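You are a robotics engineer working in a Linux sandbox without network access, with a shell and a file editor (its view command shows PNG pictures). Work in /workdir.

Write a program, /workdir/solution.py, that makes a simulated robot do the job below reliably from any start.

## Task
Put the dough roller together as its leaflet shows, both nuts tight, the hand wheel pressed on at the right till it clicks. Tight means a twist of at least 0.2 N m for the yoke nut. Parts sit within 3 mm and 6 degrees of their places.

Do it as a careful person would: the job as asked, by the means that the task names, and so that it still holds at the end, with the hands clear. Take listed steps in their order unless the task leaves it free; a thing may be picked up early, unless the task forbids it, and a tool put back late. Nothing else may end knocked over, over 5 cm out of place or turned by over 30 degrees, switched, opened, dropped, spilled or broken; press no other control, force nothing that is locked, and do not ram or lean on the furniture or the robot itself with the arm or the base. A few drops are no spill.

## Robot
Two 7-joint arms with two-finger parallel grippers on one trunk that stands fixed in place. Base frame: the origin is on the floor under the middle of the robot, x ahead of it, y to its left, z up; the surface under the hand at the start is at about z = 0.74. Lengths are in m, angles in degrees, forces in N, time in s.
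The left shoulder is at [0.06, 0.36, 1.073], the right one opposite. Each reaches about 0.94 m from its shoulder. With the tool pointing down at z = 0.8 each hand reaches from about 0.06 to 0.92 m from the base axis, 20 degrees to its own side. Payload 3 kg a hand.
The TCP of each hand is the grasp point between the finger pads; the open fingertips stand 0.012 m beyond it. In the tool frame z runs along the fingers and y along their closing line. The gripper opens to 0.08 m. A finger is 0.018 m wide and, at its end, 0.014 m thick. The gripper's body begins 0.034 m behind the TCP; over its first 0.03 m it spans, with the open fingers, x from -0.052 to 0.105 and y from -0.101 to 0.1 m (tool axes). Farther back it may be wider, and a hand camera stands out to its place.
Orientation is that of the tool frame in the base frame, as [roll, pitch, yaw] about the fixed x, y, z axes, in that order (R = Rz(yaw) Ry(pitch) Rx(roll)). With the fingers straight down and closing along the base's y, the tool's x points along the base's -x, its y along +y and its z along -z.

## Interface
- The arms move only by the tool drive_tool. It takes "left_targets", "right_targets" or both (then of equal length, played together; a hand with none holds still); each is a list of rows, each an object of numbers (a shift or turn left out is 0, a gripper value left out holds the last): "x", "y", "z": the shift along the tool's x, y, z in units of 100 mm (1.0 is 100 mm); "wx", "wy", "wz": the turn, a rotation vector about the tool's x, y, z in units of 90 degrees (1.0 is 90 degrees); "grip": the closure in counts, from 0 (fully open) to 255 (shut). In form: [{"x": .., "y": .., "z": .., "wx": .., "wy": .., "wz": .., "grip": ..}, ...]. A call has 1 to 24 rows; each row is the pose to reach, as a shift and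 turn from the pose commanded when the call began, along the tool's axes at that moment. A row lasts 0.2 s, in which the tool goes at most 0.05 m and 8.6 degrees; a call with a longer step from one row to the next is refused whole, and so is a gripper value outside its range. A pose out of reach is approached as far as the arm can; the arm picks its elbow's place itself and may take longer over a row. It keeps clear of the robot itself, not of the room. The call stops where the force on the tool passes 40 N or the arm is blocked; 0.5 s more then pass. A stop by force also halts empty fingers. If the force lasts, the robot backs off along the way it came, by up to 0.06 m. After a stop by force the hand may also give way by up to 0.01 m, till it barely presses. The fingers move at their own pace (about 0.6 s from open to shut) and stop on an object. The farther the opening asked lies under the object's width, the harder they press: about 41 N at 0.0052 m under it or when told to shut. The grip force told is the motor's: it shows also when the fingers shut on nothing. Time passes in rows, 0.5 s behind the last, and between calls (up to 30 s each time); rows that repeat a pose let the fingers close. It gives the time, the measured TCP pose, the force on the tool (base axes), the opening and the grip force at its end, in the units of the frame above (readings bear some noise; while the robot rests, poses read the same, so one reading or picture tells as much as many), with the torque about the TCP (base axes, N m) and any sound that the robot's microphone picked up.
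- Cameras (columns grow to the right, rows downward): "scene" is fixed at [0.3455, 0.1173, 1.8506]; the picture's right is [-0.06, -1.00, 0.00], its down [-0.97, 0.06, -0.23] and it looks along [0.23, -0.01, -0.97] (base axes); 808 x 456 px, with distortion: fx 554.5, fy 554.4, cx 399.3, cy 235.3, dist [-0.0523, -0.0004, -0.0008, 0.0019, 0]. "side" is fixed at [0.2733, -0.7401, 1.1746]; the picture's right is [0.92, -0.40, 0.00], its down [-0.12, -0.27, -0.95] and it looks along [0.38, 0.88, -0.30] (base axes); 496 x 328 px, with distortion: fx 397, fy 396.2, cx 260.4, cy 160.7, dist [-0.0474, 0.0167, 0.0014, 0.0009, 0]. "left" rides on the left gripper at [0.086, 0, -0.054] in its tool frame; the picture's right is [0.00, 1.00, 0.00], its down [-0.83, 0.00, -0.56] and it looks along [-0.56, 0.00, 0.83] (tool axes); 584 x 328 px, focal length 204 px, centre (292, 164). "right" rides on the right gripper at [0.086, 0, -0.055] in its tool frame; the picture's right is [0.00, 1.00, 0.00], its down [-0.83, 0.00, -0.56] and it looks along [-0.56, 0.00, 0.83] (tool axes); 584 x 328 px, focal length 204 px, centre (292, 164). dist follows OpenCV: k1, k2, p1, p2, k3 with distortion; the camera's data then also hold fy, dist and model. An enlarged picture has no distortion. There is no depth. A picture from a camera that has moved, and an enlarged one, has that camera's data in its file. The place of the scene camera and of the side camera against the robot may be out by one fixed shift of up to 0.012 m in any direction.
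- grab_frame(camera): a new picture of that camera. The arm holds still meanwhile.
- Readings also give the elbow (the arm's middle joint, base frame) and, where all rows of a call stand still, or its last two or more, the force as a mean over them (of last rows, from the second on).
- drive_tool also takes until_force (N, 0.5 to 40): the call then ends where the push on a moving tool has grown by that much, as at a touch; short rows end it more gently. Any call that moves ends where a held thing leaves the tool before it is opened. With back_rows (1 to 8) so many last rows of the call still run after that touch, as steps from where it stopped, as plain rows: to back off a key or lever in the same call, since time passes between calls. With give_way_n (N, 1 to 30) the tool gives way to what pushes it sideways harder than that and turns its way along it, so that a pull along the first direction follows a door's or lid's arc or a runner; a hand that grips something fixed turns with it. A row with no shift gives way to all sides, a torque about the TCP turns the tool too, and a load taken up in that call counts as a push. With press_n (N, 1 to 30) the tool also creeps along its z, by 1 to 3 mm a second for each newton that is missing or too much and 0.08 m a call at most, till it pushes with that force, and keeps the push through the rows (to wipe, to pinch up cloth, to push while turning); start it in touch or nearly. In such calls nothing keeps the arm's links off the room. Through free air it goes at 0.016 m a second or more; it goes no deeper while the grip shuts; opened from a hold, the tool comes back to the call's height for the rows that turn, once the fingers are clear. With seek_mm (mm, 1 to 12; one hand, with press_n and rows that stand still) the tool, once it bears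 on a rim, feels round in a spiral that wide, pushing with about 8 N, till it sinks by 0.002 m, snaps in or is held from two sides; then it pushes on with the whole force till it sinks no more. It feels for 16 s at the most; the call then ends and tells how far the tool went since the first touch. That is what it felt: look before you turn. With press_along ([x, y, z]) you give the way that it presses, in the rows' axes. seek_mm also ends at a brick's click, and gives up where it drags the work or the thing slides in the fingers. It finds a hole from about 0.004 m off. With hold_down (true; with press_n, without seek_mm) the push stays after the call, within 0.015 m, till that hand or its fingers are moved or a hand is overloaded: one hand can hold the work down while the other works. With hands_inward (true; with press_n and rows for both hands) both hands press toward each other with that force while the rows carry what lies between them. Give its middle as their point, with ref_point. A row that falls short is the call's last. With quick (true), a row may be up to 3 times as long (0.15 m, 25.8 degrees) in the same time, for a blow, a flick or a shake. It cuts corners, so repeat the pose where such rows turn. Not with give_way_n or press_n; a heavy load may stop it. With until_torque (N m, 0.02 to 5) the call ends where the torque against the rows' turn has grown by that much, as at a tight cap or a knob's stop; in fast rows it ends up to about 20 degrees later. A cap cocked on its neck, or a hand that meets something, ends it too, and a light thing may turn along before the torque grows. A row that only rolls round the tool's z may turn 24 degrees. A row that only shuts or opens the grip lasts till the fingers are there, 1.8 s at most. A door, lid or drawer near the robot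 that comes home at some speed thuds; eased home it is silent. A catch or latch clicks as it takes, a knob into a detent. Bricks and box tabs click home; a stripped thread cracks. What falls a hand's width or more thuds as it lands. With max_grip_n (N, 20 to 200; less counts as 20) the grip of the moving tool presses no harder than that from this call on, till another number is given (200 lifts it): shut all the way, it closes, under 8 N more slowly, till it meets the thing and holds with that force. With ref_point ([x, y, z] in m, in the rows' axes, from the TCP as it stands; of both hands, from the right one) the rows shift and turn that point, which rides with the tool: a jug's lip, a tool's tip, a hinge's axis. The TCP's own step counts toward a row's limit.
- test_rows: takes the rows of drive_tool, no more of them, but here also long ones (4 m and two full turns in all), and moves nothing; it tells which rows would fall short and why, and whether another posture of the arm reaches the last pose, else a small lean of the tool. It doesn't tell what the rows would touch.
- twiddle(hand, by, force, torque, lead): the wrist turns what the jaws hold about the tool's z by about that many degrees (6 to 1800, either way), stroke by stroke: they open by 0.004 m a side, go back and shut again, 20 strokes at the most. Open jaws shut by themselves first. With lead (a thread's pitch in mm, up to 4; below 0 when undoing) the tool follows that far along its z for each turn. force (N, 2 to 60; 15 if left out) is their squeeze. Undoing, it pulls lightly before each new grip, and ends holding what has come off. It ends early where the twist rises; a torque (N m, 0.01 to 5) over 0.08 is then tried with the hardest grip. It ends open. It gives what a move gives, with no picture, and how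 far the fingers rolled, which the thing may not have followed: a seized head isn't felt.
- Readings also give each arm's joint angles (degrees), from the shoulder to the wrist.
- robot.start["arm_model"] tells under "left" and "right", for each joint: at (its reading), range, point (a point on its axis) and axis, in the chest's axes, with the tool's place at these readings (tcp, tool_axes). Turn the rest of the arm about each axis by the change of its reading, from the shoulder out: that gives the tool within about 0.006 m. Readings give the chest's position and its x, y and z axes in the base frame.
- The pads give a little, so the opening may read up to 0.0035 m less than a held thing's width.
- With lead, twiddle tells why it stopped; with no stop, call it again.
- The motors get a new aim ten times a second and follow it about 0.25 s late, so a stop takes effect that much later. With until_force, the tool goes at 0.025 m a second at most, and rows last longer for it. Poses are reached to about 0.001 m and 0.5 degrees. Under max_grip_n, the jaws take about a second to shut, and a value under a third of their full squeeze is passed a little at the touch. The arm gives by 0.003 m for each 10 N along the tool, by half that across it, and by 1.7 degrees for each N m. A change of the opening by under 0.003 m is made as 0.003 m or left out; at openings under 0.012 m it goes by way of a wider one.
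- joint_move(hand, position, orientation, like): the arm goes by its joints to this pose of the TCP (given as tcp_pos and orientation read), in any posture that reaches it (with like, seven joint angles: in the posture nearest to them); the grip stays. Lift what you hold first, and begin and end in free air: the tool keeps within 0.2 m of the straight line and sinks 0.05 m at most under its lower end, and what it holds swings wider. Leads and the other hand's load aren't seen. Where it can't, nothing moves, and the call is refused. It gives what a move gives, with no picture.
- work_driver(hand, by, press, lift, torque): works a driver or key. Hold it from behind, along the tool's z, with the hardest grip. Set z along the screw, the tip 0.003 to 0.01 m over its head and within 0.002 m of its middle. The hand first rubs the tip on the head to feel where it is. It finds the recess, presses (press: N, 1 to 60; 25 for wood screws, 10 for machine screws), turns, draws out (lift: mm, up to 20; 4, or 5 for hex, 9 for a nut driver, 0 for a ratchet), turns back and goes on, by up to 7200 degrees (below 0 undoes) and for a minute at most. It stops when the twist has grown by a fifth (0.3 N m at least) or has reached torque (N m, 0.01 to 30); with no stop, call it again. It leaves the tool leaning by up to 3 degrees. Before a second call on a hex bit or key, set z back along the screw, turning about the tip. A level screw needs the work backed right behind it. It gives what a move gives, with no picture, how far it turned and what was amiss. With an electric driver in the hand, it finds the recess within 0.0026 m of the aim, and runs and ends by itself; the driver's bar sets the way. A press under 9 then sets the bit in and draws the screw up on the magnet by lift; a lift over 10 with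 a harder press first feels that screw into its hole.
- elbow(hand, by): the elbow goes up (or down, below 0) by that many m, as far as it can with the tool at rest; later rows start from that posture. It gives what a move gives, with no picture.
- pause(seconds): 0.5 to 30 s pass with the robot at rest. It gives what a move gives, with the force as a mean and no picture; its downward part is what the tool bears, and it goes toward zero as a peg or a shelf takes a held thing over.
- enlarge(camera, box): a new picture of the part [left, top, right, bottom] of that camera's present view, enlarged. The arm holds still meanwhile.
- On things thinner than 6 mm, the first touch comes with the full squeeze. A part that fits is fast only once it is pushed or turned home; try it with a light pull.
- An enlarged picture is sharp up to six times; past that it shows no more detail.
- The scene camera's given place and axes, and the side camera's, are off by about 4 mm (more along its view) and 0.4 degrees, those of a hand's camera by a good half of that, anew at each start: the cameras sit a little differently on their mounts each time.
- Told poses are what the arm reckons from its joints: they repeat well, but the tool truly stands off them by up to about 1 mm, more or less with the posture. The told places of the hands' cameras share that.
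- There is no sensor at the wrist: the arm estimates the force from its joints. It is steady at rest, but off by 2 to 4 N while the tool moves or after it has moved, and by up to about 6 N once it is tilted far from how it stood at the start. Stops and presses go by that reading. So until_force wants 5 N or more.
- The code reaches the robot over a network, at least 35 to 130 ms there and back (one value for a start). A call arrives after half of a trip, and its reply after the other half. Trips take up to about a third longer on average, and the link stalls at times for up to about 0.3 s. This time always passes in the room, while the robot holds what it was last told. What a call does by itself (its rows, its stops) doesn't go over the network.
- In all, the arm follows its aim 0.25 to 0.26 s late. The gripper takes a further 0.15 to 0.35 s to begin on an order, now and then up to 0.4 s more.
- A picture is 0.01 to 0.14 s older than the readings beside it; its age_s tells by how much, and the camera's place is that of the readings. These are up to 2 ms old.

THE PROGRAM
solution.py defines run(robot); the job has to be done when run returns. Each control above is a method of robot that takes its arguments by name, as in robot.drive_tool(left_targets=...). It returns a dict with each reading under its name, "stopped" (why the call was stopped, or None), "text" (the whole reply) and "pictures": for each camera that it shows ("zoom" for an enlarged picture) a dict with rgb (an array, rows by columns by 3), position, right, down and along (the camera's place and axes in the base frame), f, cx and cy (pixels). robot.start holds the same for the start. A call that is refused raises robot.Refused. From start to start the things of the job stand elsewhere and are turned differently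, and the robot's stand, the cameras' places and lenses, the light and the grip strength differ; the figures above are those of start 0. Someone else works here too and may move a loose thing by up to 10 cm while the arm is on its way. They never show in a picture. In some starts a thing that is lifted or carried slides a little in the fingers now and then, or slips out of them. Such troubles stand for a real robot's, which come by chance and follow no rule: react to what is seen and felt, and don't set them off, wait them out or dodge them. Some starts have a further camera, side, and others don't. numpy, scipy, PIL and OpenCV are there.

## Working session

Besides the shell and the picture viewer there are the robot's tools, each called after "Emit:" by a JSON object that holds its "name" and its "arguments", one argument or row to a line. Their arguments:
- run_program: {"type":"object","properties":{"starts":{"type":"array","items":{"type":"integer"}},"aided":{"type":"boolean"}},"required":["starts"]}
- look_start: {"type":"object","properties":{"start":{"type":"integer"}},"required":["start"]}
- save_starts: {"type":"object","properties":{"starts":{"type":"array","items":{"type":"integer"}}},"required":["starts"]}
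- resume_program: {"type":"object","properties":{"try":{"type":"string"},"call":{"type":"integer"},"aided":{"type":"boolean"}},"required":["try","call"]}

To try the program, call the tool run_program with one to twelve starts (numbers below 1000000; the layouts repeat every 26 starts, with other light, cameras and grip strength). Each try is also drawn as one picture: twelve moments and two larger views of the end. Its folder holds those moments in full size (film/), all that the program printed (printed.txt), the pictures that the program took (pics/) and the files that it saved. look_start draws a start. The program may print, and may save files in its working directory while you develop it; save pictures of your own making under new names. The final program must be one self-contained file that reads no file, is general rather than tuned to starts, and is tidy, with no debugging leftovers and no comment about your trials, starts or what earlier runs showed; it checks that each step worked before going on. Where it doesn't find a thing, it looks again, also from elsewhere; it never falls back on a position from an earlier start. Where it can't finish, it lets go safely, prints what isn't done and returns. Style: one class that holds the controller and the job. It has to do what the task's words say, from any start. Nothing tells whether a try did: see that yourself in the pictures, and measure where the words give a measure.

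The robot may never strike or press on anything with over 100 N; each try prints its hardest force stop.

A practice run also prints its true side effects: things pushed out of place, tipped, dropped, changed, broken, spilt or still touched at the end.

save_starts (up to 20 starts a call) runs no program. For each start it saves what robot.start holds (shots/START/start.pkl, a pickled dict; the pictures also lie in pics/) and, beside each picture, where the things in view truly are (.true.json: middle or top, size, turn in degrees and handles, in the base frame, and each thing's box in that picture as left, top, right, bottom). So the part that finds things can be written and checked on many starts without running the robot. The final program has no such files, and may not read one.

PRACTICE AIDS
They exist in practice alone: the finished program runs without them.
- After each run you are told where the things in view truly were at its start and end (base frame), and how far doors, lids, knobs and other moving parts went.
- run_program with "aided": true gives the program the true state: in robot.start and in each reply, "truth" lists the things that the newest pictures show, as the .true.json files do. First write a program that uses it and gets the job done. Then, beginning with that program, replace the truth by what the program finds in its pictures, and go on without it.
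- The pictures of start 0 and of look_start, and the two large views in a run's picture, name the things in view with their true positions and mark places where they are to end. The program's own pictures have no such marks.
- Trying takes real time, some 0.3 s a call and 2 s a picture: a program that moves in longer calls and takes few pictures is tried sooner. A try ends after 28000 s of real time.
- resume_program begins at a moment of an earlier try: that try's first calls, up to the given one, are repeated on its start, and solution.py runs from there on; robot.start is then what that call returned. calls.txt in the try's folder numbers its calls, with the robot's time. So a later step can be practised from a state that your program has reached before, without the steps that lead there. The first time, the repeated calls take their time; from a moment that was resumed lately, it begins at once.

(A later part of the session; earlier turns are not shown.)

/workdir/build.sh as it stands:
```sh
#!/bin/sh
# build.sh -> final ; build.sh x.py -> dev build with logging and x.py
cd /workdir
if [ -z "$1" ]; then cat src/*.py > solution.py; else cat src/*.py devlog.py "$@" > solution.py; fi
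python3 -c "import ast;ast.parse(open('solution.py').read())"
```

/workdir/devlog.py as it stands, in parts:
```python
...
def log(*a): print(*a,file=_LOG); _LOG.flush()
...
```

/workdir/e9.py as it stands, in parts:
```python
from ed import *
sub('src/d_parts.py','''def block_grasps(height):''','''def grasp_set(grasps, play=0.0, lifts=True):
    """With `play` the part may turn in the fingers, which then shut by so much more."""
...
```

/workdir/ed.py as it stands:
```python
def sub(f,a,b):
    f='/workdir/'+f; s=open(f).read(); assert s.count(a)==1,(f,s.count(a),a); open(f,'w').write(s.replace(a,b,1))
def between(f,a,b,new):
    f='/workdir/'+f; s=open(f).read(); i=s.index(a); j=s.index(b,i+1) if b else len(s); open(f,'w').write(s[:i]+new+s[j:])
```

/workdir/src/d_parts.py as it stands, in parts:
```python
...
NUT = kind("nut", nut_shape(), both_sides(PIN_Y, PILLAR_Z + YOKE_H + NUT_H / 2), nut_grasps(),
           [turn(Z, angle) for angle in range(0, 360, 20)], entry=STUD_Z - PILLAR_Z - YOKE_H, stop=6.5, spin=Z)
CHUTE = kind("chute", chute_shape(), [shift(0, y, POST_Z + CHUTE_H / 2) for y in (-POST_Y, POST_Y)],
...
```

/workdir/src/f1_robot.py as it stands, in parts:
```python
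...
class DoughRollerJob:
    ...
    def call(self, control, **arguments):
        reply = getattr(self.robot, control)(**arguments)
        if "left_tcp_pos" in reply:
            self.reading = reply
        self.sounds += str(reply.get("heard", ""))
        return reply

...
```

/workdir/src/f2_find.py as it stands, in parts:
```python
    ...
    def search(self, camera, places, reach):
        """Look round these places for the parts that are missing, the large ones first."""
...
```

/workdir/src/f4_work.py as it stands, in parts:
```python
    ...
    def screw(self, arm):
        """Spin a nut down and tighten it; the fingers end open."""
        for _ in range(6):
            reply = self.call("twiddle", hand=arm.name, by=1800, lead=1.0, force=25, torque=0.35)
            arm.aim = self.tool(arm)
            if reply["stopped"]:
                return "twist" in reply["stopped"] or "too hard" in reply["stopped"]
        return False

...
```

View /workdir/runs/019_start2/film.png

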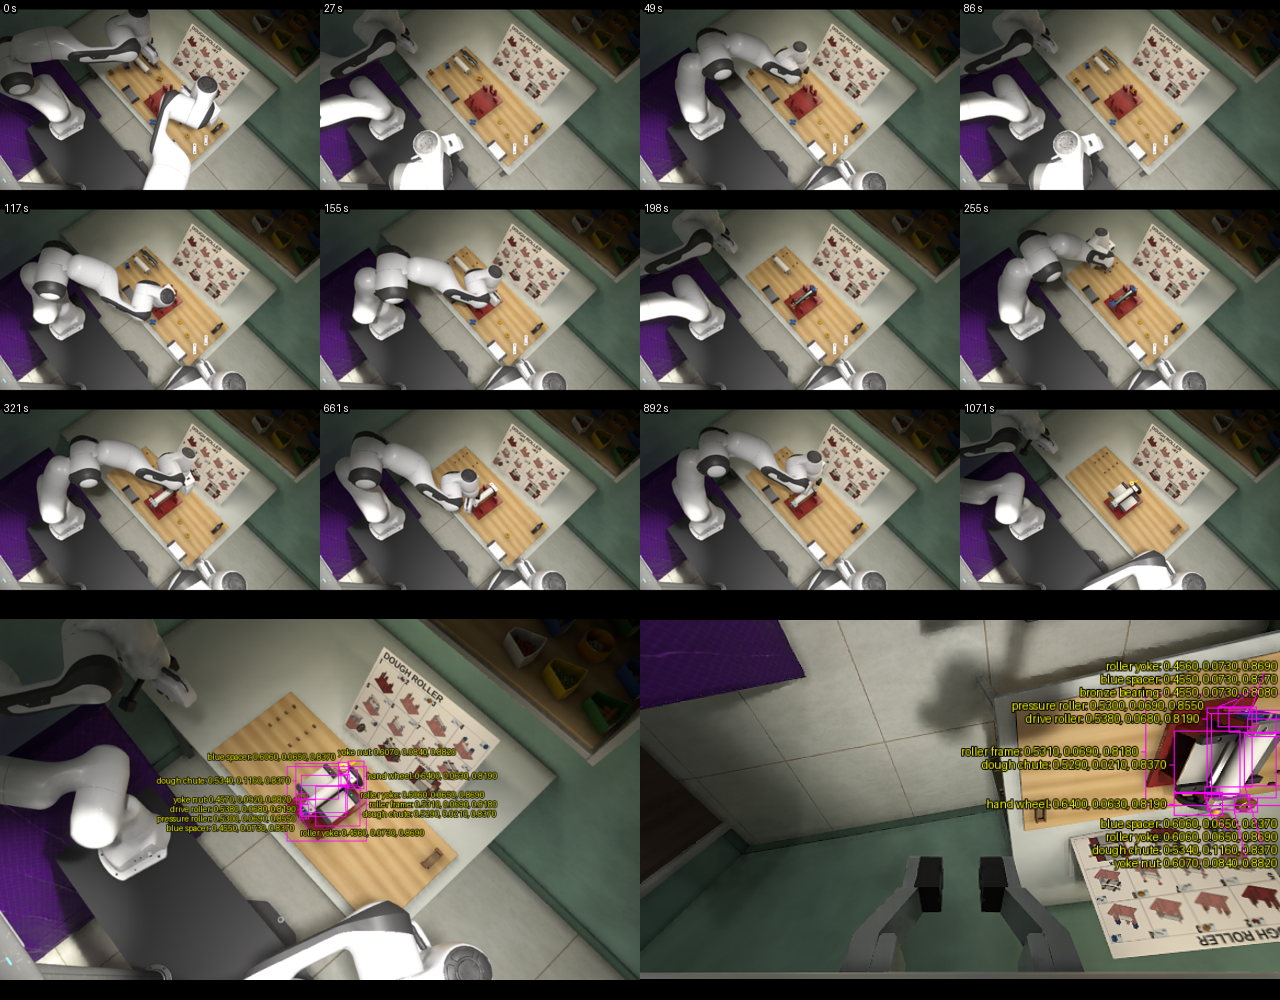

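```bash
cd /workdir; ls runs/019_start2 | grep -v '^fit\|^p0\|^state'; du -sh runs/019_start2; df -h . | tail -1; head -130 runs/019_start2/log.txt | cut -c1-200
```

```text
calls.txt
film
film.png
log.txt
pics
printed.txt
solution.py
start.pkl
65M	runs/019_start2
/dev/vda        252G  2.2G   79G   3% /
> calibrate #0 t0 left
> calibrate #1 t0 right
> find_board #2 t0
> find_leaflet #5 t6
   fit001 p7 leaflet 0.39/94 (758.4 34.9 740.0 | 0.0 0.0 -87.7) d [-1.56 -5.19  0.    0.    0.    1.14] n3
> find_frame #7 t10
   fit002 p9 frame 0.66/490 (525.3 71.8 752.0 | 0.0 0.0 -3.2) d [-0.27  0.05  0.    0.    0.    0.62] n1
   fit003 p9 frame 0.63/466 (525.3 71.8 752.0 | 0.0 0.0 176.8) d [ 0.26 -0.06  0.    0.    0.    0.63] n1
> align_scene #9 t10
   fit004 p13 frame 0.74/583 (531.2 69.7 751.4 | 0.0 0.0 -3.1) d [-0.23  0.86 -0.64  0.    0.    0.12] n1
   fit005 p13 frame 0.72/554 (531.2 69.7 751.4 | 0.0 0.0 176.9) d [ 0.23 -0.87 -0.64  0.    0.    0.12] n1
 > find_frame #13 t18
    fit006 p17 frame 0.66/490 (525.3 71.8 752.0 | 0.0 0.0 -3.2) d [ 0.   -0.    0.    0.    0.   -0.01] n1
    fit007 p17 frame 0.63/466 (525.3 71.8 752.0 | 0.0 0.0 176.8) d [-0.01 -0.    0.    0.    0.   -0.  ] n1
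> find_parts #17 t25
 > search #17 t25
    rec008 p26 drive roller 0.41/74 (664.3 345.8 769.1 | 0.0 -0.3 -90.0)
    rec009 p27 pressure roller 0.57/121 (594.4 345.8 769.2 | 0.0 -0.2 -89.8)
    rec010 p28 chute 0.70/181 (412.5 240.0 758.2 | -0.1 0.6 85.1)
    rec011 p29 chute 0.76/159 (390.0 -201.4 757.8 | 0.7 0.2 88.7)
    rec012 p30 hand wheel 0.33/86 (645.8 -265.5 791.0 | 54.0 0.3 -89.7)
    rec013 p31 yoke 0.54/76 (470.8 -261.1 757.2 | 0.2 -0.0 135.8)
    rec014 p32 yoke 0.55/84 (553.6 -269.8 757.2 | 0.2 -0.2 132.3)
    rec015 p33 spacer 0.45/43 (610.5 191.1 769.5 | -0.0 0.1 28.6)
    rec016 p34 spacer 0.68/92 (396.4 13.4 769.7 | 0.2 0.2 43.2)
    rec017 p35 spacer 0.31/34 (411.4 430.6 769.5 | -0.1 -0.1 -0.8)
    rec018 p36 spacer 0.66/100 (522.1 402.9 769.7 | -0.1 0.1 152.6)
    rec019 p37 bearing 0.63/81 (615.3 196.5 762.2 | 0.1 -0.1 28.5)
    rec020 p38 bearing 0.53/56 (414.1 438.6 762.3 | 0.1 -0.0 -0.0)
    rec021 p39 nut 0.62/62 (493.6 -179.2 758.3 | 0.0 -0.1 0.0)
    rec022 p40 nut 0.04/-27 (330.1 130.4 746.3 | 0.0 -0.0 -0.0)
    rec023 p41 nut 0.62/61 (518.4 -90.3 758.3 | 0.0 -0.0 0.0)
> plan #41 t25 [<bearing (615.3 196.5 762.2 | 0.1 -0.1 28.5)>, <bearing (414.1 438.6 762.3 | 0.1 -0.0 -0.0)>]
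< plan <move bearing left cost 4.2 lift 31.4 w 24/40 grasp (0.0 0.0 11.0 | 180.0 0.0 90.0) to S(75.0 0.0 55.7 | 0.0 0.0 0.0)> cpu 0.6
   . 46  (328.6 417.5 1173.1 | -179.9 0.2 -168.1) F [-0.3, -0.2, 0.2] T [0.18, 0.03, 0.33] w 39.9
> locate #47 t49 left <bearing (615.3 196.5 762.2 | 0.1 -0.1 28.5)>
   fit024 p48 bearing 0.67/80 (614.7 196.2 762.3 | 0.1 -0.1 28.4) d [-0.69 -0.02  0.04  0.01 -0.01 -0.14] n4
   fit025 p48 bearing 0.67/80 (614.7 196.2 762.3 | 0.1 -0.1 28.4) d [ 0.    0.02  0.03  0.01 -0.01 -0.01] n2
   rec026 p48 bearing 0.68/80 (614.7 196.2 762.4 | 0.1 -0.1 28.4)
> take #48 t49
   . 50 9 (614.6 196.2 773.2 | 179.9 -0.2 118.2) F [1.0, 1.4, 1.0] T [-0.07, 0.06, 0.22] w 39.9
   feel left 0.1 [ 0.1  -0.04  0.08]
   . 51  (614.7 196.2 773.7 | -180.0 -0.2 118.2) F [-0.2, 1.7, 0.7] T [-0.18, 0.09, 0.16] w 23.7
> insert #52 t55
 > sight #54 t58
    fit027 p55 bearing 0.67/86 (604.5 65.7 902.3 | 0.3 -0.6 -2.9) d [-0.67 -0.11 -0.38  0.31 -0.39  0.14] n1
    fit028 p55 bearing 0.67/86 (604.4 65.5 902.2 | 0.4 -0.6 -2.9) d [-0.69 -0.27 -0.49  0.37 -0.4   0.09] n36
    fit029 p55 frame 0.72/645 (529.9 70.2 751.3 | 0.1 -0.0 -3.0) d [-1.3   0.46 -0.1   0.06 -0.04  0.03] n1
    fit030 p55 frame 0.72/645 (529.9 70.2 751.3 | 0.1 -0.0 -3.0) d [-1.31  0.46 -0.11  0.06 -0.04  0.03] n1
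   . 57 9 (605.7 66.5 891.6 | -179.7 0.3 86.4) F [0.5, 1.8, 0.4] T [-0.08, 0.08, -0.03] w 23.7
   feel left 1.0 [-0.27 -0.24 -0.9 ]
 > sight #57 t60
    fit031 p58 bearing 0.65/78 (604.6 66.3 879.6 | 0.0 -0.5 -3.2) d [-0.43 -0.06 -0.16  0.08 -0.27  0.08] n1
    fit032 p58 bearing 0.65/77 (604.5 66.2 879.6 | -0.0 -0.4 -3.3) d [-0.47 -0.19 -0.25  0.03 -0.22 -0.01] n36
    fit033 p58 frame 0.70/572 (529.6 69.9 751.4 | 0.1 -0.1 -3.0) d [-0.25 -0.29  0.16  0.02 -0.04  0.02] n1
    fit034 p58 frame 0.70/572 (529.6 69.9 751.4 | 0.1 -0.1 -3.0) d [-0.25 -0.29  0.16  0.02 -0.04  0.02] n1
   . 61 9 (604.9 65.8 877.7 | -179.3 -0.1 86.4) F [0.7, 0.2, 0.3] T [0.14, 0.09, 0.26] w 23.7
   feel left 0.8 [0.64 0.29 0.37]
   . 62 9 (605.8 65.7 850.7 | -179.3 -0.1 86.4) F [0.4, -0.6, 0.7] T [0.15, 0.1, 0.17] w 23.7
   feel left 0.5 [-0.23  0.38 -0.13]
  . 63  (605.8 65.8 850.8 | -179.0 0.3 86.4) F [0.0, 0.1, 0.9] T [-0.09, 0.02, 0.21] w 29.8
> check_seat #64 t69
   fit035 p65 frame 0.69/281 (529.3 70.1 750.8 | 0.1 -0.0 -3.0) d [-0.34  0.1  -0.65  0.03  0.07  0.01] n1
   fit036 p65 frame 0.69/281 (529.3 70.1 750.8 | 0.1 -0.0 -3.0) d [-0.34  0.1  -0.65  0.03  0.07  0.01] n1
   fit037 p65 bearing 0.56/39 (604.3 65.6 806.1 | 0.2 0.3 -2.2) d [ 0.17 -0.43 -0.36  0.05  0.3   0.76] n25
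> plan #65 t69 [<bearing (414.1 438.6 762.3 | 0.1 -0.0 -0.0)>]
< plan <move bearing left cost 4.4 lift 28.3 w 24/40 grasp (0.0 3.4 10.3 | -180.0 -22.5 -90.0) to S(-75.0 0.0 55.7 | 0.0 0.0 180.0)> cpu 0.2
   . 69  (606.7 65.8 920.4 | -179.0 0.3 86.4) F [0.6, 0.5, 0.4] T [-0.04, 0.17, 0.09] w 39.9
> locate #71 t78 left <bearing (414.1 438.6 762.3 | 0.1 -0.0 -0.0)>
   fit038 p72 bearing 0.00/-31 (414.7 435.6 762.2 | 0.1 0.0 -0.7) d [ 0.6  -3.   -0.05  0.01  0.   -0.73] n4
   fit039 p72 bearing 0.00/-30 (414.9 435.6 762.2 | 0.1 0.0 -0.9) d [ 0.2  -0.03 -0.    0.    0.   -0.17] n2
   rec040 p72 bearing 0.05/0 (396.2 430.1 769.3 | -139.5 70.2 129.5)
< locate FAILED cpu 1.2
> review #72 t78
 > find_frame #72 t78
    fit041 p76 frame 0.64/456 (531.3 69.9 750.8 | 0.1 -0.0 -3.1) d [ 0.57 -0.1   0.   -0.   -0.   -0.05] n1
    fit042 p76 frame 0.59/400 (531.4 69.9 750.8 | -0.1 0.0 176.9) d [-0.59  0.08 -0.    0.    0.   -0.06] n1
 > locate #76 t86 scene <drive roller (664.3 345.8 769.1 | 0.0 -0.3 -90.0)>
    fit043 p77 drive roller 0.43/72 (664.4 345.9 769.0 | 0.0 -0.3 -89.9) d [-0.07  0.09 -0.11 -0.   -0.03  0.01] n4
    fit044 p77 drive roller 0.39/71 (664.5 345.9 768.9 | 0.0 -0.4 -89.9) d [-0.05  0.04 -0.1  -0.   -0.01 -0.01] n2
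    rec045 p77 drive roller 0.39/71 (664.3 345.7 769.5 | 0.0 -0.4 -90.0)
 > locate #77 t86 scene <pressure roller (594.4 345.8 769.2 | 0.0 -0.2 -89.8)>
    fit046 p78 pressure roller 0.57/122 (594.5 345.8 769.2 | 0.0 -0.2 -89.9) d [-0.01  0.02 -0.05  0.   -0.02 -0.  ] n4
    fit047 p78 pressure roller 0.57/123 (594.5 345.8 769.1 | 0.0 -0.2 -89.9) d [-0.02  0.01 -0.04  0.   -0.    0.  ] n1
    rec048 p78 pressure roller 0.57/122 (594.4 345.7 769.5 | 0.0 -0.2 -89.9)
 > locate #78 t86 scene <chute (390.0 -201.4 757.8 | 0.7 0.2 88.7)>
    fit049 p79 chute 0.76/166 (390.1 -201.4 757.6 | 1.0 0.3 88.6) d [ 0.01 -0.06 -0.24  0.32  0.08 -0.02] n4
    fit050 p79 chute 0.76/174 (390.1 -201.4 757.4 | 1.3 0.4 88.6) d [ 0.01 -0.04 -0.2   0.26  0.05 -0.01] n2
    rec051 p79 chute 0.76/170 (389.9 -201.4 758.3 | 1.3 0.4 88.6)
 > locate #79 t86 scene <chute (412.5 240.0 758.2 | -0.1 0.6 85.1)>
    fit052 p80 chute 0.69/181 (412.4 239.9 758.2 | -0.1 0.6 85.1) d [-0.07  0.06  0.04 -0.04 -0.02 -0.01] n4
    fit053 p80 chute 0.69/181 (412.4 239.9 758.3 | -0.2 0.6 85.1) d [-0.01  0.    0.04 -0.03 -0.   -0.  ] n2
    rec054 p80 chute 0.70/181 (412.3 239.6 759.1 | -0.2 0.7 85.1)
 > locate #80 t86 scene <hand wheel (645.8 -265.5 791.0 | 54.0 0.3 -89.7)>
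    fit055 p81 hand wheel 0.34/87 (645.8 -265.5 791.0 | 53.7 0.3 -89.8) d [ 0.05 -0.01  0.03 -0.24 -0.08  0.02] n4
    fit056 p81 hand wheel 0.35/88 (645.7 -265.5 791.0 | 53.6 0.3 -89.8) d [-0.04 -0.02  0.05 -0.15  0.05 -0.04] n3
    rec057 p81 hand wheel 0.33/89 (645.8 -265.4 791.0 | 54.0 0.4 -89.7)
 > locate #81 t86 scene <yoke (553.6 -269.8 757.2 | 0.2 -0.2 132.3)>
    fit058 p82 yoke 0.56/86 (553.6 -269.9 757.1 | 0.3 -0.2 132.3) d [ 0.02  0.05 -0.07  0.1  -0.09 -0.01] n4
    fit059 p82 yoke 0.57/87 (553.6 -269.9 757.1 | 0.4 -0.3 132.3) d [-0.   -0.   -0.06  0.1  -0.08 -0.01] n1
    rec060 p82 yoke 0.56/86 (553.5 -269.9 757.4 | 0.5 -0.3 132.3)
 > locate #82 t86 scene <yoke (470.8 -261.1 757.2 | 0.2 -0.0 135.8)>
    fit061 p83 yoke 0.55/79 (470.7 -261.1 757.1 | 0.3 -0.1 135.8) d [ 0.01  0.01 -0.09  0.09 -0.02 -0.03] n4
    fit062 p83 yoke 0.56/79 (470.8 -261.1 757.0 | 0.3 -0.1 135.8) d [-0.01 -0.01 -0.08  0.09 -0.02 -0.01] n1
    rec063 p83 yoke 0.56/79 (470.7 -261.1 757.3 | 0.3 -0.1 135.8)
 > locate #83 t86 scene <spacer (396.4 13.4 769.7 | 0.2 0.2 43.2)>
    fit064 p84 spacer 0.67/90 (396.4 13.4 769.7 | 0.2 0.2 43.2) d [-0.    0.    0.02 -0.    0.05 -0.02] n4
    fit065 p84 spacer 0.67/90 (396.4 13.4 769.7 | 0.2 0.3 43.2) d [-0.01 -0.    0.02 -0.    0.03 -0.  ] n1
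    rec066 p84 spacer 0.67/90 (396.4 13.4 769.8 | 0.2 0.3 43.2)
 > locate #84 t86 scene <spacer (522.1 402.9 769.7 | -0.1 0.1 152.6)>
    fit067 p85 spacer 0.65/99 (522.0 402.9 769.6 | -0.1 0.1 152.6) d [ 0.02 -0.02 -0.01 -0.02  0.01 -0.01] n4
    fit068 p85 spacer 0.66/101 (522.1 402.9 769.6 | -0.1 0.1 152.6) d [-0.   -0.01 -0.01 -0.02  0.   -0.  ] n1
    rec069 p85 spacer 0.66/101 (522.0 402.9 769.7 | -0.1 0.1 152.6)
 > locate #85 t86 scene <nut (518.4 -90.3 758.3 | 0.0 -0.0 0.0)>
    fit070 p86 nut 0.63/63 (518.3 -90.3 758.3 | 0.1 0.0 -0.0) d [-0.09 -0.07 -0.01  0.01  0.   -0.  ] n4
    fit071 p86 nut 0.63/63 (518.3 -90.3 758.3 | 0.1 -0.0 -0.0) d [ 0.02  0.01  0.    0.02 -0.01 -0.  ] n1
    rec072 p86 nut 0.63/63 (518.3 -90.3 758.4 | 0.1 -0.0 -0.0)
 > locate #86 t86 scene <nut (493.6 -179.2 758.3 | 0.0 -0.1 0.0)>
    fit073 p87 nut 0.61/61 (493.6 -179.1 758.3 | 0.0 -0.1 -0.0) d [-0.01  0.01 -0.01  0.01 -0.05  0.  ] n4
    fit074 p87 nut 0.61/62 (493.6 -179.1 758.3 | 0.0 -0.2 -0.0) d [-0.02 -0.   -0.02  0.01 -0.04 -0.  ] n1
    rec075 p87 nut 0.61/62 (493.6 -179.1 758.4 | 0.0 -0.2 -0.0)
 > find_parts #87 t86
  > search #87 t86
     rec076 p96 bearing 0.58/63 (405.6 367.8 762.3 | 0.1 0.1 4.1)
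> plan #96 t86 [<bearing (405.6 367.8 762.3 | 0.1 0.1 4.1)>]
< plan <move bearing left cost 4.8 lift 28.3 w 24/40 grasp (-0.0 -3.4 10.3 | 180.0 -22.5 90.0) to S(-75.0 0.0 55.7 | 0.0 0.0 0.0)> cpu 0.3
   . 101  (328.6 417.0 1173.1 | 179.9 -0.1 -168.0) F [1.9, 0.7, 0.6] T [0.01, 0.29, 0.19] w 39.9
> locate #102 t108 left <bearing (405.6 367.8 762.3 | 0.1 0.1 4.1)>
   fit077 p103 bearing 0.72/71 (404.9 368.2 762.5 | 0.1 0.1 4.5) d [-0.61  0.49  0.23 -0.02 -0.04  0.41] n4
   fit078 p103 bearing 0.72/72 (404.9 368.3 762.7 | 0.1 0.1 4.5) d [ 0.01  0.07  0.2  -0.02 -0.03 -0.01] n2
```

```bash
cd /workdir && cat > lg.py <<'EOF'
import sys,glob,re
# lg.py RUN : condensed log
f=glob.glob('/workdir/runs/%s*/log.txt'%sys.argv[1])[0]; L=open(f).read().split('\n')
out=[];ctx=[]
for i,l in enumerate(L):
    s=l.strip(); d=len(l)-len(l.lstrip())
    if s.startswith('< plan'): out.append('\n'+re.sub(r'grasp \(.*?\) ','',s[7:])[:75]+' #'+last)
    elif s.startswith('> plan'): last=re.search(r'#(\d+)',s).group(1)
    elif 'FAILED' in s or s.startswith('> review'): out.append('**'+s[2:22]+'**')
    elif s.startswith('!') and 'changed by as much' not in s: out.append('!'+s[2:120])
    elif s.startswith('feel left'): out.append('f'+s.split()[2])
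    elif s.startswith('>'):
        n=s.split()[1]
        if n in('locate','sight','check_seat') and 'scene' not in s:
            F=[]
            for m in L[i+1:]:
                if not m.strip().startswith(('fit','rec')): break
                F.append(re.search(r' (\S+/\S+) ',m).group(1)); lastm=m
            if n=='locate': out.append('L'+F[1])
            elif n=='sight': out.append('S'+F[0]+('|'+F[1] if abs(float(F[1].split('/')[1])-float(F[0].split('/')[1]))>5 else '')+',F'+F[2].split('/')[0])
            elif F: out.append('C'+F[-1]+lastm[lastm.index(' d [')+2:][:19]+']')
print(' '.join(out))
EOF
python3 lg.py 019; grep -A14 '> screw' runs/019_start2/log.txt | cut -c1-170; grep -B22 -A22 '> press' runs/019_start2/log.txt | cut -c1-170
```

```text
<move bearing left cost 4.2 lift 31.4 w 24/40 to S(75.0 0.0 55.7 | 0.0 0.0  #41 L0.67/80 f0.1 S0.67/86,F0.72 f1.0 S0.65/78,F0.70 f0.8 f0.5 C0.56/39 [ 0.17 -0.43 -0.36] 
<move bearing left cost 4.4 lift 28.3 w 24/40 to S(-75.0 0.0 55.7 | 0.0 0.0 #65 L0.00/-30 **locate FAILED cpu 1.** **review #72 t78** 
<move bearing left cost 4.8 lift 28.3 w 24/40 to S(-75.0 0.0 55.7 | 0.0 0.0 #96 L0.72/72 f0.6 S0.62/61,F0.61 f0.6 S0.62/58,F0.67 f0.6 f0.4 C0.61/44 [ 0.36  0.22 -0.11] 
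<move drive roller left cost 0.1 lift 0.0 w 36/52 to S(0.0 0.0 66.7 | 6.0 0 #120 L0.39/58 f0.8 S0.65/74,F0.70 f0.7 S0.66/80,F0.73 f0.5 f0.5 C0.50/77 [ 0.25  0.15 -0.4 ] 
<move spacer left cost 0.4 lift 0.0 w 24/40 to S(75.0 0.0 85.0 | 0.0 0.0 18 #143 L0.65/93 f0.4 S0.68/98,F0.70 f0.5 S0.65/88,F0.68 f0.3 f1.4 C0.58/80 [ 0.07 -0.04  0.48] !167 test_rows left  left hand would fall short: row 10, 11, 12, 13 (row 10: joint 5 at its end (1 is at the shoulder); !168 test_rows left  left hand would fall short: row 10, 11, 12, 13, 14, 15, 16, 17, 18, 19, 20, 21, 22, 23, 24 (row 10 
<move spacer right cost 9.3 lift 11.0 w 24/40 to S(-75.0 0.0 85.0 | 0.0 0.0 #166 L0.75/70 f0.8 S0.79/83,F0.63 f0.6 S0.75/78,F0.64 f0.3 f0.3 C0.71/66 [-0.66 -0.28  0.37] 
<move pressure roller left cost 0.0 lift 0.0 w 36/52 to S(0.0 0.0 103.3 | 6 #194 L0.66/100 f0.3 S0.49/69,F0.68 f0.7 S0.51/73,F0.73 f0.3 f1.4 C0.67/91 [-0.28 -0.54 -0.17] 
<move yoke left cost 0.0 lift 0.0 w 60/76 to S(-75.0 0.0 116.6 | 0.0 0.0 0. #218 L0.67/86 f0.6 S0.65/88|0.73/101,F0.58 f0.8 S0.68/93|0.74/103,F0.60 f0.3 f1.6 C0.61/87 [ 0.62 -0.15 -0.21] 
<move yoke left cost 0.9 lift 0.0 w 60/76 to S(75.0 0.0 116.6 | 0.0 0.0 0.0 #242 L0.61/90 f0.6 S0.66/89|0.67/95,F0.63 f0.7 S0.64/94,F0.61 f0.2 f1.5 C0.77/98 [ 0.43  0.27 -0.07] 
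<move nut left cost 0.0 lift 0.0 w 28/44 to S(-75.0 19.2 129.6 | 0.0 0.0 0. #265 L0.69/66 f0.7 S0.43/40,F0.77 f0.8 S0.44/40,F0.76 f3.8 !286 twiddle left  fingers rolled: 1120.0 / strokes: 7 !287 twiddle left  fingers rolled: 900.0 / strokes: 6 !288 twiddle left  fingers rolled: 721.0 / strokes: 7 !289 twiddle left  fingers rolled: 721.0 / strokes: 6 !290 twiddle left the twist at the wrist rose to the torque asked for fingers rolled: 184.0 / strokes: 5 C0.54/46 [ 0.24  0.1   0.45] 
<move nut left cost 0.0 lift 0.0 w 28/44 to S(75.0 19.2 129.6 | 0.0 0.0 20. #292 L0.56/46 f0.5 S0.46/33,F0.55 f1.4 S0.49/34,F0.56 f4.1 f0.4 S0.49/33,F0.56 f4.2 f0.1 S0.51/35,F0.57 f4.2 f0.2 S0.49/33,F0.58 f4.0 !330 twiddle left  fingers rolled: 1030.0 / strokes: 7 !331 twiddle left  fingers rolled: 900.0 / strokes: 6 !332 twiddle left  fingers rolled: 518.0 / strokes: 7 !333 twiddle left the twist at the wrist rose to the torque asked for fingers rolled: 430.0 / strokes: 5 C0.54/46 [ 0.23  0.1   0.04] 
<move chute right cost 0.3 lift 0.0 w 14/30 to S(0.0 -48.0 84.7 | 0.0 0.0 1 #335 L0.84/210 f0.8 S0.63/123,F0.50 f0.7 S0.58/133,F0.47 f0.4 f1.3 C0.59/114 [-0.53  0.24 -0.13] 
<move chute left cost 0.3 lift 0.0 w 14/30 to S(0.0 48.0 84.7 | 0.0 0.0 0.0 #360 L0.47/153 f0.4 S0.63/136,F0.62 f0.9 S0.63/143,F0.60 f0.9 f1.2 C0.81/199 [ 0.69 -0.02  0.15] 
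<move hand wheel right cost 2.1 lift 0.0 w 11/27 to S(101.8 0.0 66.7 | 30.0 #385 L0.51/125 
<move hand wheel right cost 0.4 lift 0.0 w 11/27 to S(101.8 0.0 66.7 | 30.0 #392 L0.56/150 f0.4 S0.46/96,F0.47 f0.3 S0.47/96,F0.38 f0.9 f1.7 !418 drive_tool right  heard: snap C0.42/102 [-0.63 -0.04 -0.04]
> screw #285 t348
   ! 286 twiddle left  fingers rolled: 1120.0 / strokes: 7
   . 286  (456.4 92.9 891.6 | 179.5 -0.5 -43.9) F [0.9, -0.2, 0.5] T [0.06, 0.14, 0.2] w 41.2
   ! 287 twiddle left  fingers rolled: 900.0 / strokes: 6
   . 287  (456.3 93.3 889.2 | 179.0 -0.4 -44.5) F [1.3, -0.2, 1.4] T [0.21, 0.03, 0.14] w 41.4
   ! 288 twiddle left  fingers rolled: 721.0 / strokes: 7
   . 288  (456.6 92.6 888.5 | 179.3 0.0 -43.5) F [0.1, -0.6, 0.5] T [0.19, 0.1, 0.1] w 41.2
   ! 289 twiddle left  fingers rolled: 721.0 / strokes: 6
   . 289  (457.2 93.2 888.9 | 179.4 0.3 -47.3) F [-0.3, -0.3, 1.6] T [0.18, 0.0, 0.15] w 41.4
   ! 290 twiddle left the twist at the wrist rose to the torque asked for fingers rolled: 184.0 / strokes: 5
   . 290  (456.2 93.0 888.7 | -179.6 -0.1 128.9) F [0.8, -1.3, 0.5] T [0.32, 0.06, 0.02] w 41.2
> check_seat #291 t662
   fit186 p292 frame 0.66/263 (529.5 70.0 750.7 | 0.2 -0.1 -2.9) d [-1.18  0.26 -0.89  0.05 -0.01  0.11] n1
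   fit187 p292 frame 0.66/263 (529.5 70.0 750.8 | 0.2 -0.1 -2.9) d [-1.2   0.27 -0.87  0.05 -0.01  0.11] n1
   fit188 p292 nut 0.54/46 (455.6 92.5 880.8 | 0.1 -0.2 -2.9) d [ 0.24  0.1   0.45 -0.12 -0.18 -0.  ] n6
--
> screw #329 t698
   ! 330 twiddle left  fingers rolled: 1030.0 / strokes: 7
   . 330  (606.2 84.1 893.0 | 179.9 -0.2 -73.7) F [-0.7, -0.5, 1.6] T [0.21, 0.03, 0.15] w 41.2
   ! 331 twiddle left  fingers rolled: 900.0 / strokes: 6
   . 331  (605.9 83.9 889.0 | 179.4 -0.1 -74.5) F [0.6, -1.0, 1.3] T [0.21, 0.11, 0.15] w 41.2
   ! 332 twiddle left  fingers rolled: 518.0 / strokes: 7
   . 332  (605.9 84.4 889.0 | -179.6 0.6 109.6) F [-0.6, -0.2, 2.5] T [0.18, -0.06, 0.09] w 41.4
   ! 333 twiddle left the twist at the wrist rose to the torque asked for fingers rolled: 430.0 / strokes: 5
   . 333  (606.0 83.8 889.4 | -179.9 0.5 98.7) F [0.6, 0.0, 1.9] T [0.18, 0.09, -0.05] w 41.4
> check_seat #334 t939
   fit212 p335 frame 0.59/96 (529.2 69.8 750.5 | 0.2 -0.0 -3.0) d [-0.16 -0.54 -0.49 -0.    0.03 -0.04] n1
   fit213 p335 frame 0.59/96 (529.2 69.8 750.5 | 0.2 -0.0 -3.0) d [-0.17 -0.56 -0.5  -0.01  0.03 -0.05] n1
   fit214 p335 nut 0.54/46 (605.2 84.8 880.2 | 0.1 -0.4 17.0) d [ 0.23  0.1   0.04 -0.05 -0.3  -0.  ] n6
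> plan #335 t939 [<chute (390.1 -201.4 757.4 | 1.3 0.4 88.6)>, <chute (412.4 239.9 758.3 | -0.2 0.6 85.1)>]
< plan <move chute right cost 0.3 lift 0.0 w 14/30 grasp (-52.0 16.0 9.3 | 180.0 0.0 90.0) to S(0.0 -48.0 84.7 | 0.0 0.0 180.0)> cpu 1.4
> take #398 t1030
   . 400 9 (682.6 -288.1 796.2 | 163.1 7.6 -92.4) F [0.8, 1.1, 0.1] T [-0.12, 0.14, 0.13] w 27.3
   feel left 0.4 [ 0.01 -0.37  0.24]
   . 401  (682.5 -288.1 796.2 | 163.2 7.5 -92.4) F [0.8, 1.2, 0.0] T [-0.11, 0.13, 0.12] w 10.9
> insert #402 t1040
 > sight #404 t1044
    fit249 p405 hand wheel 0.46/96 (658.7 63.1 929.7 | 29.1 0.1 -2.5) d [ 0.54  0.32  0.52 -1.16  0.64  0.16] n1
    fit250 p405 hand wheel 0.48/101 (658.8 63.1 929.8 | 28.6 0.2 -2.4) d [ 0.71  0.42  0.59 -1.7   0.81  0.17] n36
    fit251 p405 frame 0.47/186 (529.5 70.0 751.6 | 0.1 -0.2 -3.3) d [ 1.27  0.84  0.82  0.01  0.02 -0.34] n1
    fit252 p405 frame 0.47/187 (529.6 70.1 751.7 | 0.1 -0.2 -3.4) d [ 1.34  0.94  0.91  0.01  0.01 -0.42] n1
   . 407 9 (679.2 89.5 856.7 | -163.9 7.1 -1.7) F [0.6, -0.4, -2.3] T [0.08, 0.16, 0.1] w 10.9
   . 408 9 (678.2 89.4 841.0 | -163.9 7.1 -1.7) F [0.8, -0.4, -1.3] T [0.09, 0.13, 0.05] w 10.9
   feel left 0.3 [ 0.09  0.26 -0.04]
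 > sight #408 t1052
    fit253 p409 hand wheel 0.47/96 (655.0 62.1 818.8 | 29.2 0.2 -3.3) d [ 0.31 -0.14 -0.04 -0.61  0.31  0.05] n1
    fit254 p409 hand wheel 0.46/94 (655.0 62.1 818.8 | 28.9 0.2 -3.4) d [ 0.35 -0.14 -0.03 -0.9   0.29 -0.01] n36
    fit255 p409 frame 0.38/35 (530.0 68.5 751.7 | 0.2 -0.2 -2.9) d [ 0.51 -1.42  0.05  0.03  0.01  0.44] n1
    fit256 p409 frame 0.39/38 (530.0 68.3 751.6 | 0.2 -0.2 -2.7) d [ 0.55 -1.69  0.03  0.01  0.    0.66] n1
   . 412 9 (665.6 89.0 841.1 | -162.8 6.8 -1.0) F [1.4, -0.1, -1.8] T [0.25, 0.26, -0.1] w 10.9
   feel left 0.9 [-0.35  0.74  0.38]
   . 413 9 (654.6 89.6 842.2 | -162.6 6.8 -1.0) F [8.6, -0.7, -1.3] T [0.33, 0.31, 0.05] w 10.9
   feel left 1.7 [-1.34  0.69 -0.75]
> press #413 t1057
   . 414  (654.6 89.6 842.2 | -162.7 6.8 -1.0) F [9.3, -0.9, -0.1] T [0.32, 0.36, 0.08] w 10.9
   . 415  (654.2 89.5 842.5 | -162.6 6.5 -0.8) F [13.2, -0.5, -1.0] T [0.32, 0.25, 0.18] w 10.9
   . 416  (653.9 89.4 842.7 | -162.6 6.3 -0.8) F [14.7, 1.7, -2.2] T [0.26, 0.17, 0.14] w 10.9
   . 417  (653.5 89.5 842.8 | -162.6 6.1 -0.8) F [15.8, 1.5, -2.6] T [0.25, 0.01, 0.15] w 10.9
   ! 418 drive_tool right  heard: snap
   . 418  (653.0 89.1 843.3 | -162.6 6.1 -1.1) F [19.0, 2.6, -2.8] T [0.25, 0.09, 0.06] w 10.9
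  . 419  (653.1 89.4 842.9 | -162.4 6.2 -1.1) F [3.1, 0.3, -0.2] T [0.09, 0.28, 0.01] w 16.8
> check_seat #420 t1064
   fit257 p421 frame 0.48/58 (530.1 69.1 751.8 | 0.2 -0.1 -3.0) d [ 0.11  0.61  0.13  0.01  0.   -0.09] n1
   fit258 p421 frame 0.48/58 (530.1 69.2 751.8 | 0.2 -0.1 -3.0) d [ 0.12  0.66  0.13  0.01  0.   -0.15] n1
   fit259 p421 hand wheel 0.42/102 (630.9 63.7 818.7 | 29.7 0.5 -3.1) d [-0.63 -0.04 -0.04 -0.44  0.49 -0.44] n9
> withdraw #421 t1064
```

```bash
cd /workdir && awk '/> plan #218/,/> plan #242/' runs/019_start2/log.txt | cut -c1-170; awk '/> plan #385/,/> take #398/' runs/019_start2/log.txt | cut -c1-170; grep '! 16[78]' runs/019_start2/log.txt; grep -A1 'plan #166' runs/019_start2/log.txt
```

```text
> plan #218 t270 [<yoke (553.6 -269.9 757.1 | 0.4 -0.3 132.3)>, <yoke (470.8 -261.1 757.0 | 0.3 -0.1 135.8)>]
< plan <move yoke left cost 0.0 lift 0.0 w 60/76 grasp (0.0 0.0 8.0 | 180.0 0.0 -0.0) to S(-75.0 0.0 116.6 | 0.0 0.0 0.0)> cpu 0.4
   . 222  (530.0 68.9 926.3 | 179.5 0.5 177.4) F [0.6, -0.1, 1.3] T [-0.04, 0.13, 0.14] w 76.4
> locate #223 t276 left <yoke (470.8 -261.1 757.0 | 0.3 -0.1 135.8)>
   fit147 p224 yoke 0.64/83 (468.4 -262.0 756.3 | 0.4 0.0 135.4) d [ 1.06  2.32 -0.66  0.03  0.13 -0.39] n4
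   fit148 p224 yoke 0.67/86 (468.5 -262.2 756.1 | 0.4 0.2 135.3) d [-0.18  0.01 -0.27  0.03  0.13 -0.03] n1
   rec149 p224 yoke 0.66/86 (468.4 -262.1 756.2 | 0.4 0.2 135.4)
> take #224 t276
   . 226 9 (468.3 -262.4 764.5 | -179.4 0.0 135.2) F [0.6, 0.1, 1.2] T [0.05, 0.04, 0.15] w 76.4
   feel left 0.6 [ 0.2   0.3  -0.43]
   . 227  (468.2 -262.4 764.4 | -179.4 0.0 135.2) F [0.6, 0.2, 1.3] T [0.04, 0.03, 0.14] w 59.0
> insert #228 t282
 > sight #231 t288
    fit150 p232 yoke 0.65/88 (455.2 74.3 898.5 | 0.1 0.2 -3.6) d [-1.19  1.23  1.08  0.17  0.2  -0.31] n1
    fit151 p232 yoke 0.73/101 (455.6 74.4 898.8 | 0.5 -1.0 -4.3) d [-0.79  1.35  1.47  0.54 -0.97 -1.05] n36
    fit152 p232 frame 0.58/222 (529.9 71.0 751.5 | 0.1 -0.0 -3.2) d [-1.16  1.62  0.02 -0.02 -0.05 -0.15] n1
    fit153 p232 frame 0.58/222 (529.8 71.0 751.5 | 0.1 -0.0 -3.2) d [-1.18  1.65 -0.01 -0.01 -0.04 -0.14] n1
   . 234 9 (455.5 73.8 902.2 | -179.9 -0.2 -2.9) F [2.1, 0.3, 0.9] T [0.0, 0.38, 0.16] w 59.0
   feel left 0.8 [ 0.52 -0.19  0.56]
 > sight #234 t289
    fit154 p235 yoke 0.68/93 (454.3 75.1 894.9 | 0.2 -0.1 -3.1) d [-0.11  0.03 -0.02  0.15 -0.27 -0.05] n1
    fit155 p235 yoke 0.74/103 (454.6 75.1 895.2 | 0.4 -1.2 -3.7) d [ 0.19  0.06  0.22  0.34 -1.4  -0.6 ] n36
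    fit156 p235 frame 0.60/227 (529.7 71.2 751.1 | 0.1 -0.1 -3.1) d [-0.18  0.17 -0.48 -0.04 -0.03  0.03] n1
    fit157 p235 frame 0.60/227 (529.7 71.2 751.1 | 0.1 -0.1 -3.1) d [-0.18  0.18 -0.48 -0.04 -0.03  0.03] n1
   . 238 9 (455.9 74.1 889.2 | -179.9 -0.2 -2.9) F [0.1, -0.2, 0.3] T [0.07, 0.02, 0.03] w 59.0
   feel left 0.3 [ 0.04 -0.25  0.05]
   . 239 9 (456.1 73.5 875.4 | -179.8 -0.2 -2.9) F [-0.7, -1.9, 3.0] T [0.2, 0.13, 0.01] w 59.0
   feel left 1.6 [-0.18  0.35 -1.55]
  . 240  (456.2 73.7 873.3 | 179.8 0.1 -2.9) F [1.8, -0.4, 1.8] T [0.24, 0.25, 0.12] w 65.1
> check_seat #241 t297
   fit158 p242 frame 0.47/131 (529.7 70.8 750.8 | 0.1 -0.0 -3.2) d [ 0.01 -0.31 -0.24  0.01  0.01 -0.03] n1
   fit159 p242 frame 0.47/131 (529.7 70.8 750.8 | 0.1 -0.0 -3.2) d [ 0.01 -0.32 -0.23  0.01  0.01 -0.03] n1
   fit160 p242 yoke 0.61/87 (455.3 74.7 867.1 | 0.2 1.5 -3.0) d [ 0.62 -0.15 -0.21  0.13  1.53  0.19] n10
> plan #242 t297 [<yoke (553.6 -269.9 757.1 | 0.4 -0.3 132.3)>]
> plan #385 t1010 [<hand wheel (645.7 -265.5 791.0 | 53.6 0.3 -89.8)>]
< plan <move hand wheel right cost 2.1 lift 0.0 w 11/27 grasp (22.0 40.7 5.7 | 135.0 0.0 -0.0) to S(101.8 0.0 66.7 | 30.0 0.0 0.0)> cpu 1.5
   . 390  (329.6 -415.6 1175.0 | -179.8 0.0 168.0) F [1.4, -0.5, -0.7] T [0.02, 0.19, 0.08] w 27.3
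> locate #391 t1021 right <hand wheel (645.7 -265.5 791.0 | 53.6 0.3 -89.8)>
   fit243 p392 hand wheel 0.43/79 (646.0 -265.2 792.1 | 55.9 -0.1 -89.8) d [-0.23  1.01  0.42  2.29 -0.29  0.33] n4
   fit244 p392 hand wheel 0.51/125 (646.0 -265.5 792.5 | -4.5 0.0 -89.8) d [  0.23   0.31   0.19 -60.39   0.14  -0.09] n3
   rec245 p392 hand wheel 0.47/119 (646.0 -265.6 792.6 | -18.4 0.2 -89.8)
> plan #392 t1021 [<hand wheel (646.0 -265.5 792.5 | -4.5 0.0 -89.8)>]
< plan <move hand wheel right cost 0.4 lift 0.0 w 11/27 grasp (22.7 36.3 4.8 | 164.9 7.7 -2.1) to S(101.8 0.0 66.7 | 30.0 0.0 0.0)> cpu 1.2
   . 396  (654.2 -287.3 896.0 | -171.7 0.2 -89.7) F [-0.5, -1.0, -0.7] T [0.08, -0.04, 0.01] w 27.3
> locate #397 t1030 right <hand wheel (646.0 -265.5 792.5 | -4.5 0.0 -89.8)>
   fit246 p398 hand wheel 0.56/149 (646.2 -265.6 792.6 | -2.0 -0.2 -90.1) d [ 0.11  0.17  0.12  2.48 -0.23 -0.28] n4
   fit247 p398 hand wheel 0.56/150 (646.2 -265.7 792.6 | -1.7 -0.2 -90.2) d [ 0.11  0.08  0.08  0.37  0.03 -0.06] n3
   rec248 p398 hand wheel 0.54/145 (646.0 -265.3 792.4 | -4.4 -0.1 -89.7)
> take #398 t1030
   ! 167 test_rows left  left hand would fall short: row 10, 11, 12, 13 (row 10: joint 5 at its end (1 is at the shoulder); short by 0.021 m and 10.0 degrees; another posture of the arm reaches the last pose)
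   ! 168 test_rows left  left hand would fall short: row 10, 11, 12, 13, 14, 15, 16, 17, 18, 19, 20, 21, 22, 23, 24 (row 10: joint 5 at its end (1 is at the shoulder); short by 0.021 m and 10.0 degrees; another posture of the
> plan #166 t193 [<spacer (396.4 13.4 769.7 | 0.2 0.3 43.2)>]
   ! 167 test_rows left  left hand would fall short: row 10, 11, 12, 13 (row 10: joint 5 at its end (1 is at the shoulder); short by 0.021 m and 10.0 degrees; another posture of the arm reaches the last pose)
```

```bash
cd /workdir && python3 - <<'EOF'
from ed import *
sub('src/d_parts.py','stop=6.5','stop=7.8')
sub('src/f4_work.py','''        for _ in range(6):
            reply = self.call("twiddle", hand=arm.name, by=1800, lead=1.0, force=25, torque=0.35)''','''        for _ in range(9):
            reply = self.call("twiddle", hand=arm.name, by=1800, lead=1.0, force=25, torque=0.4)''')
EOF
./build.sh empty.py
```

```text
(no output)
```

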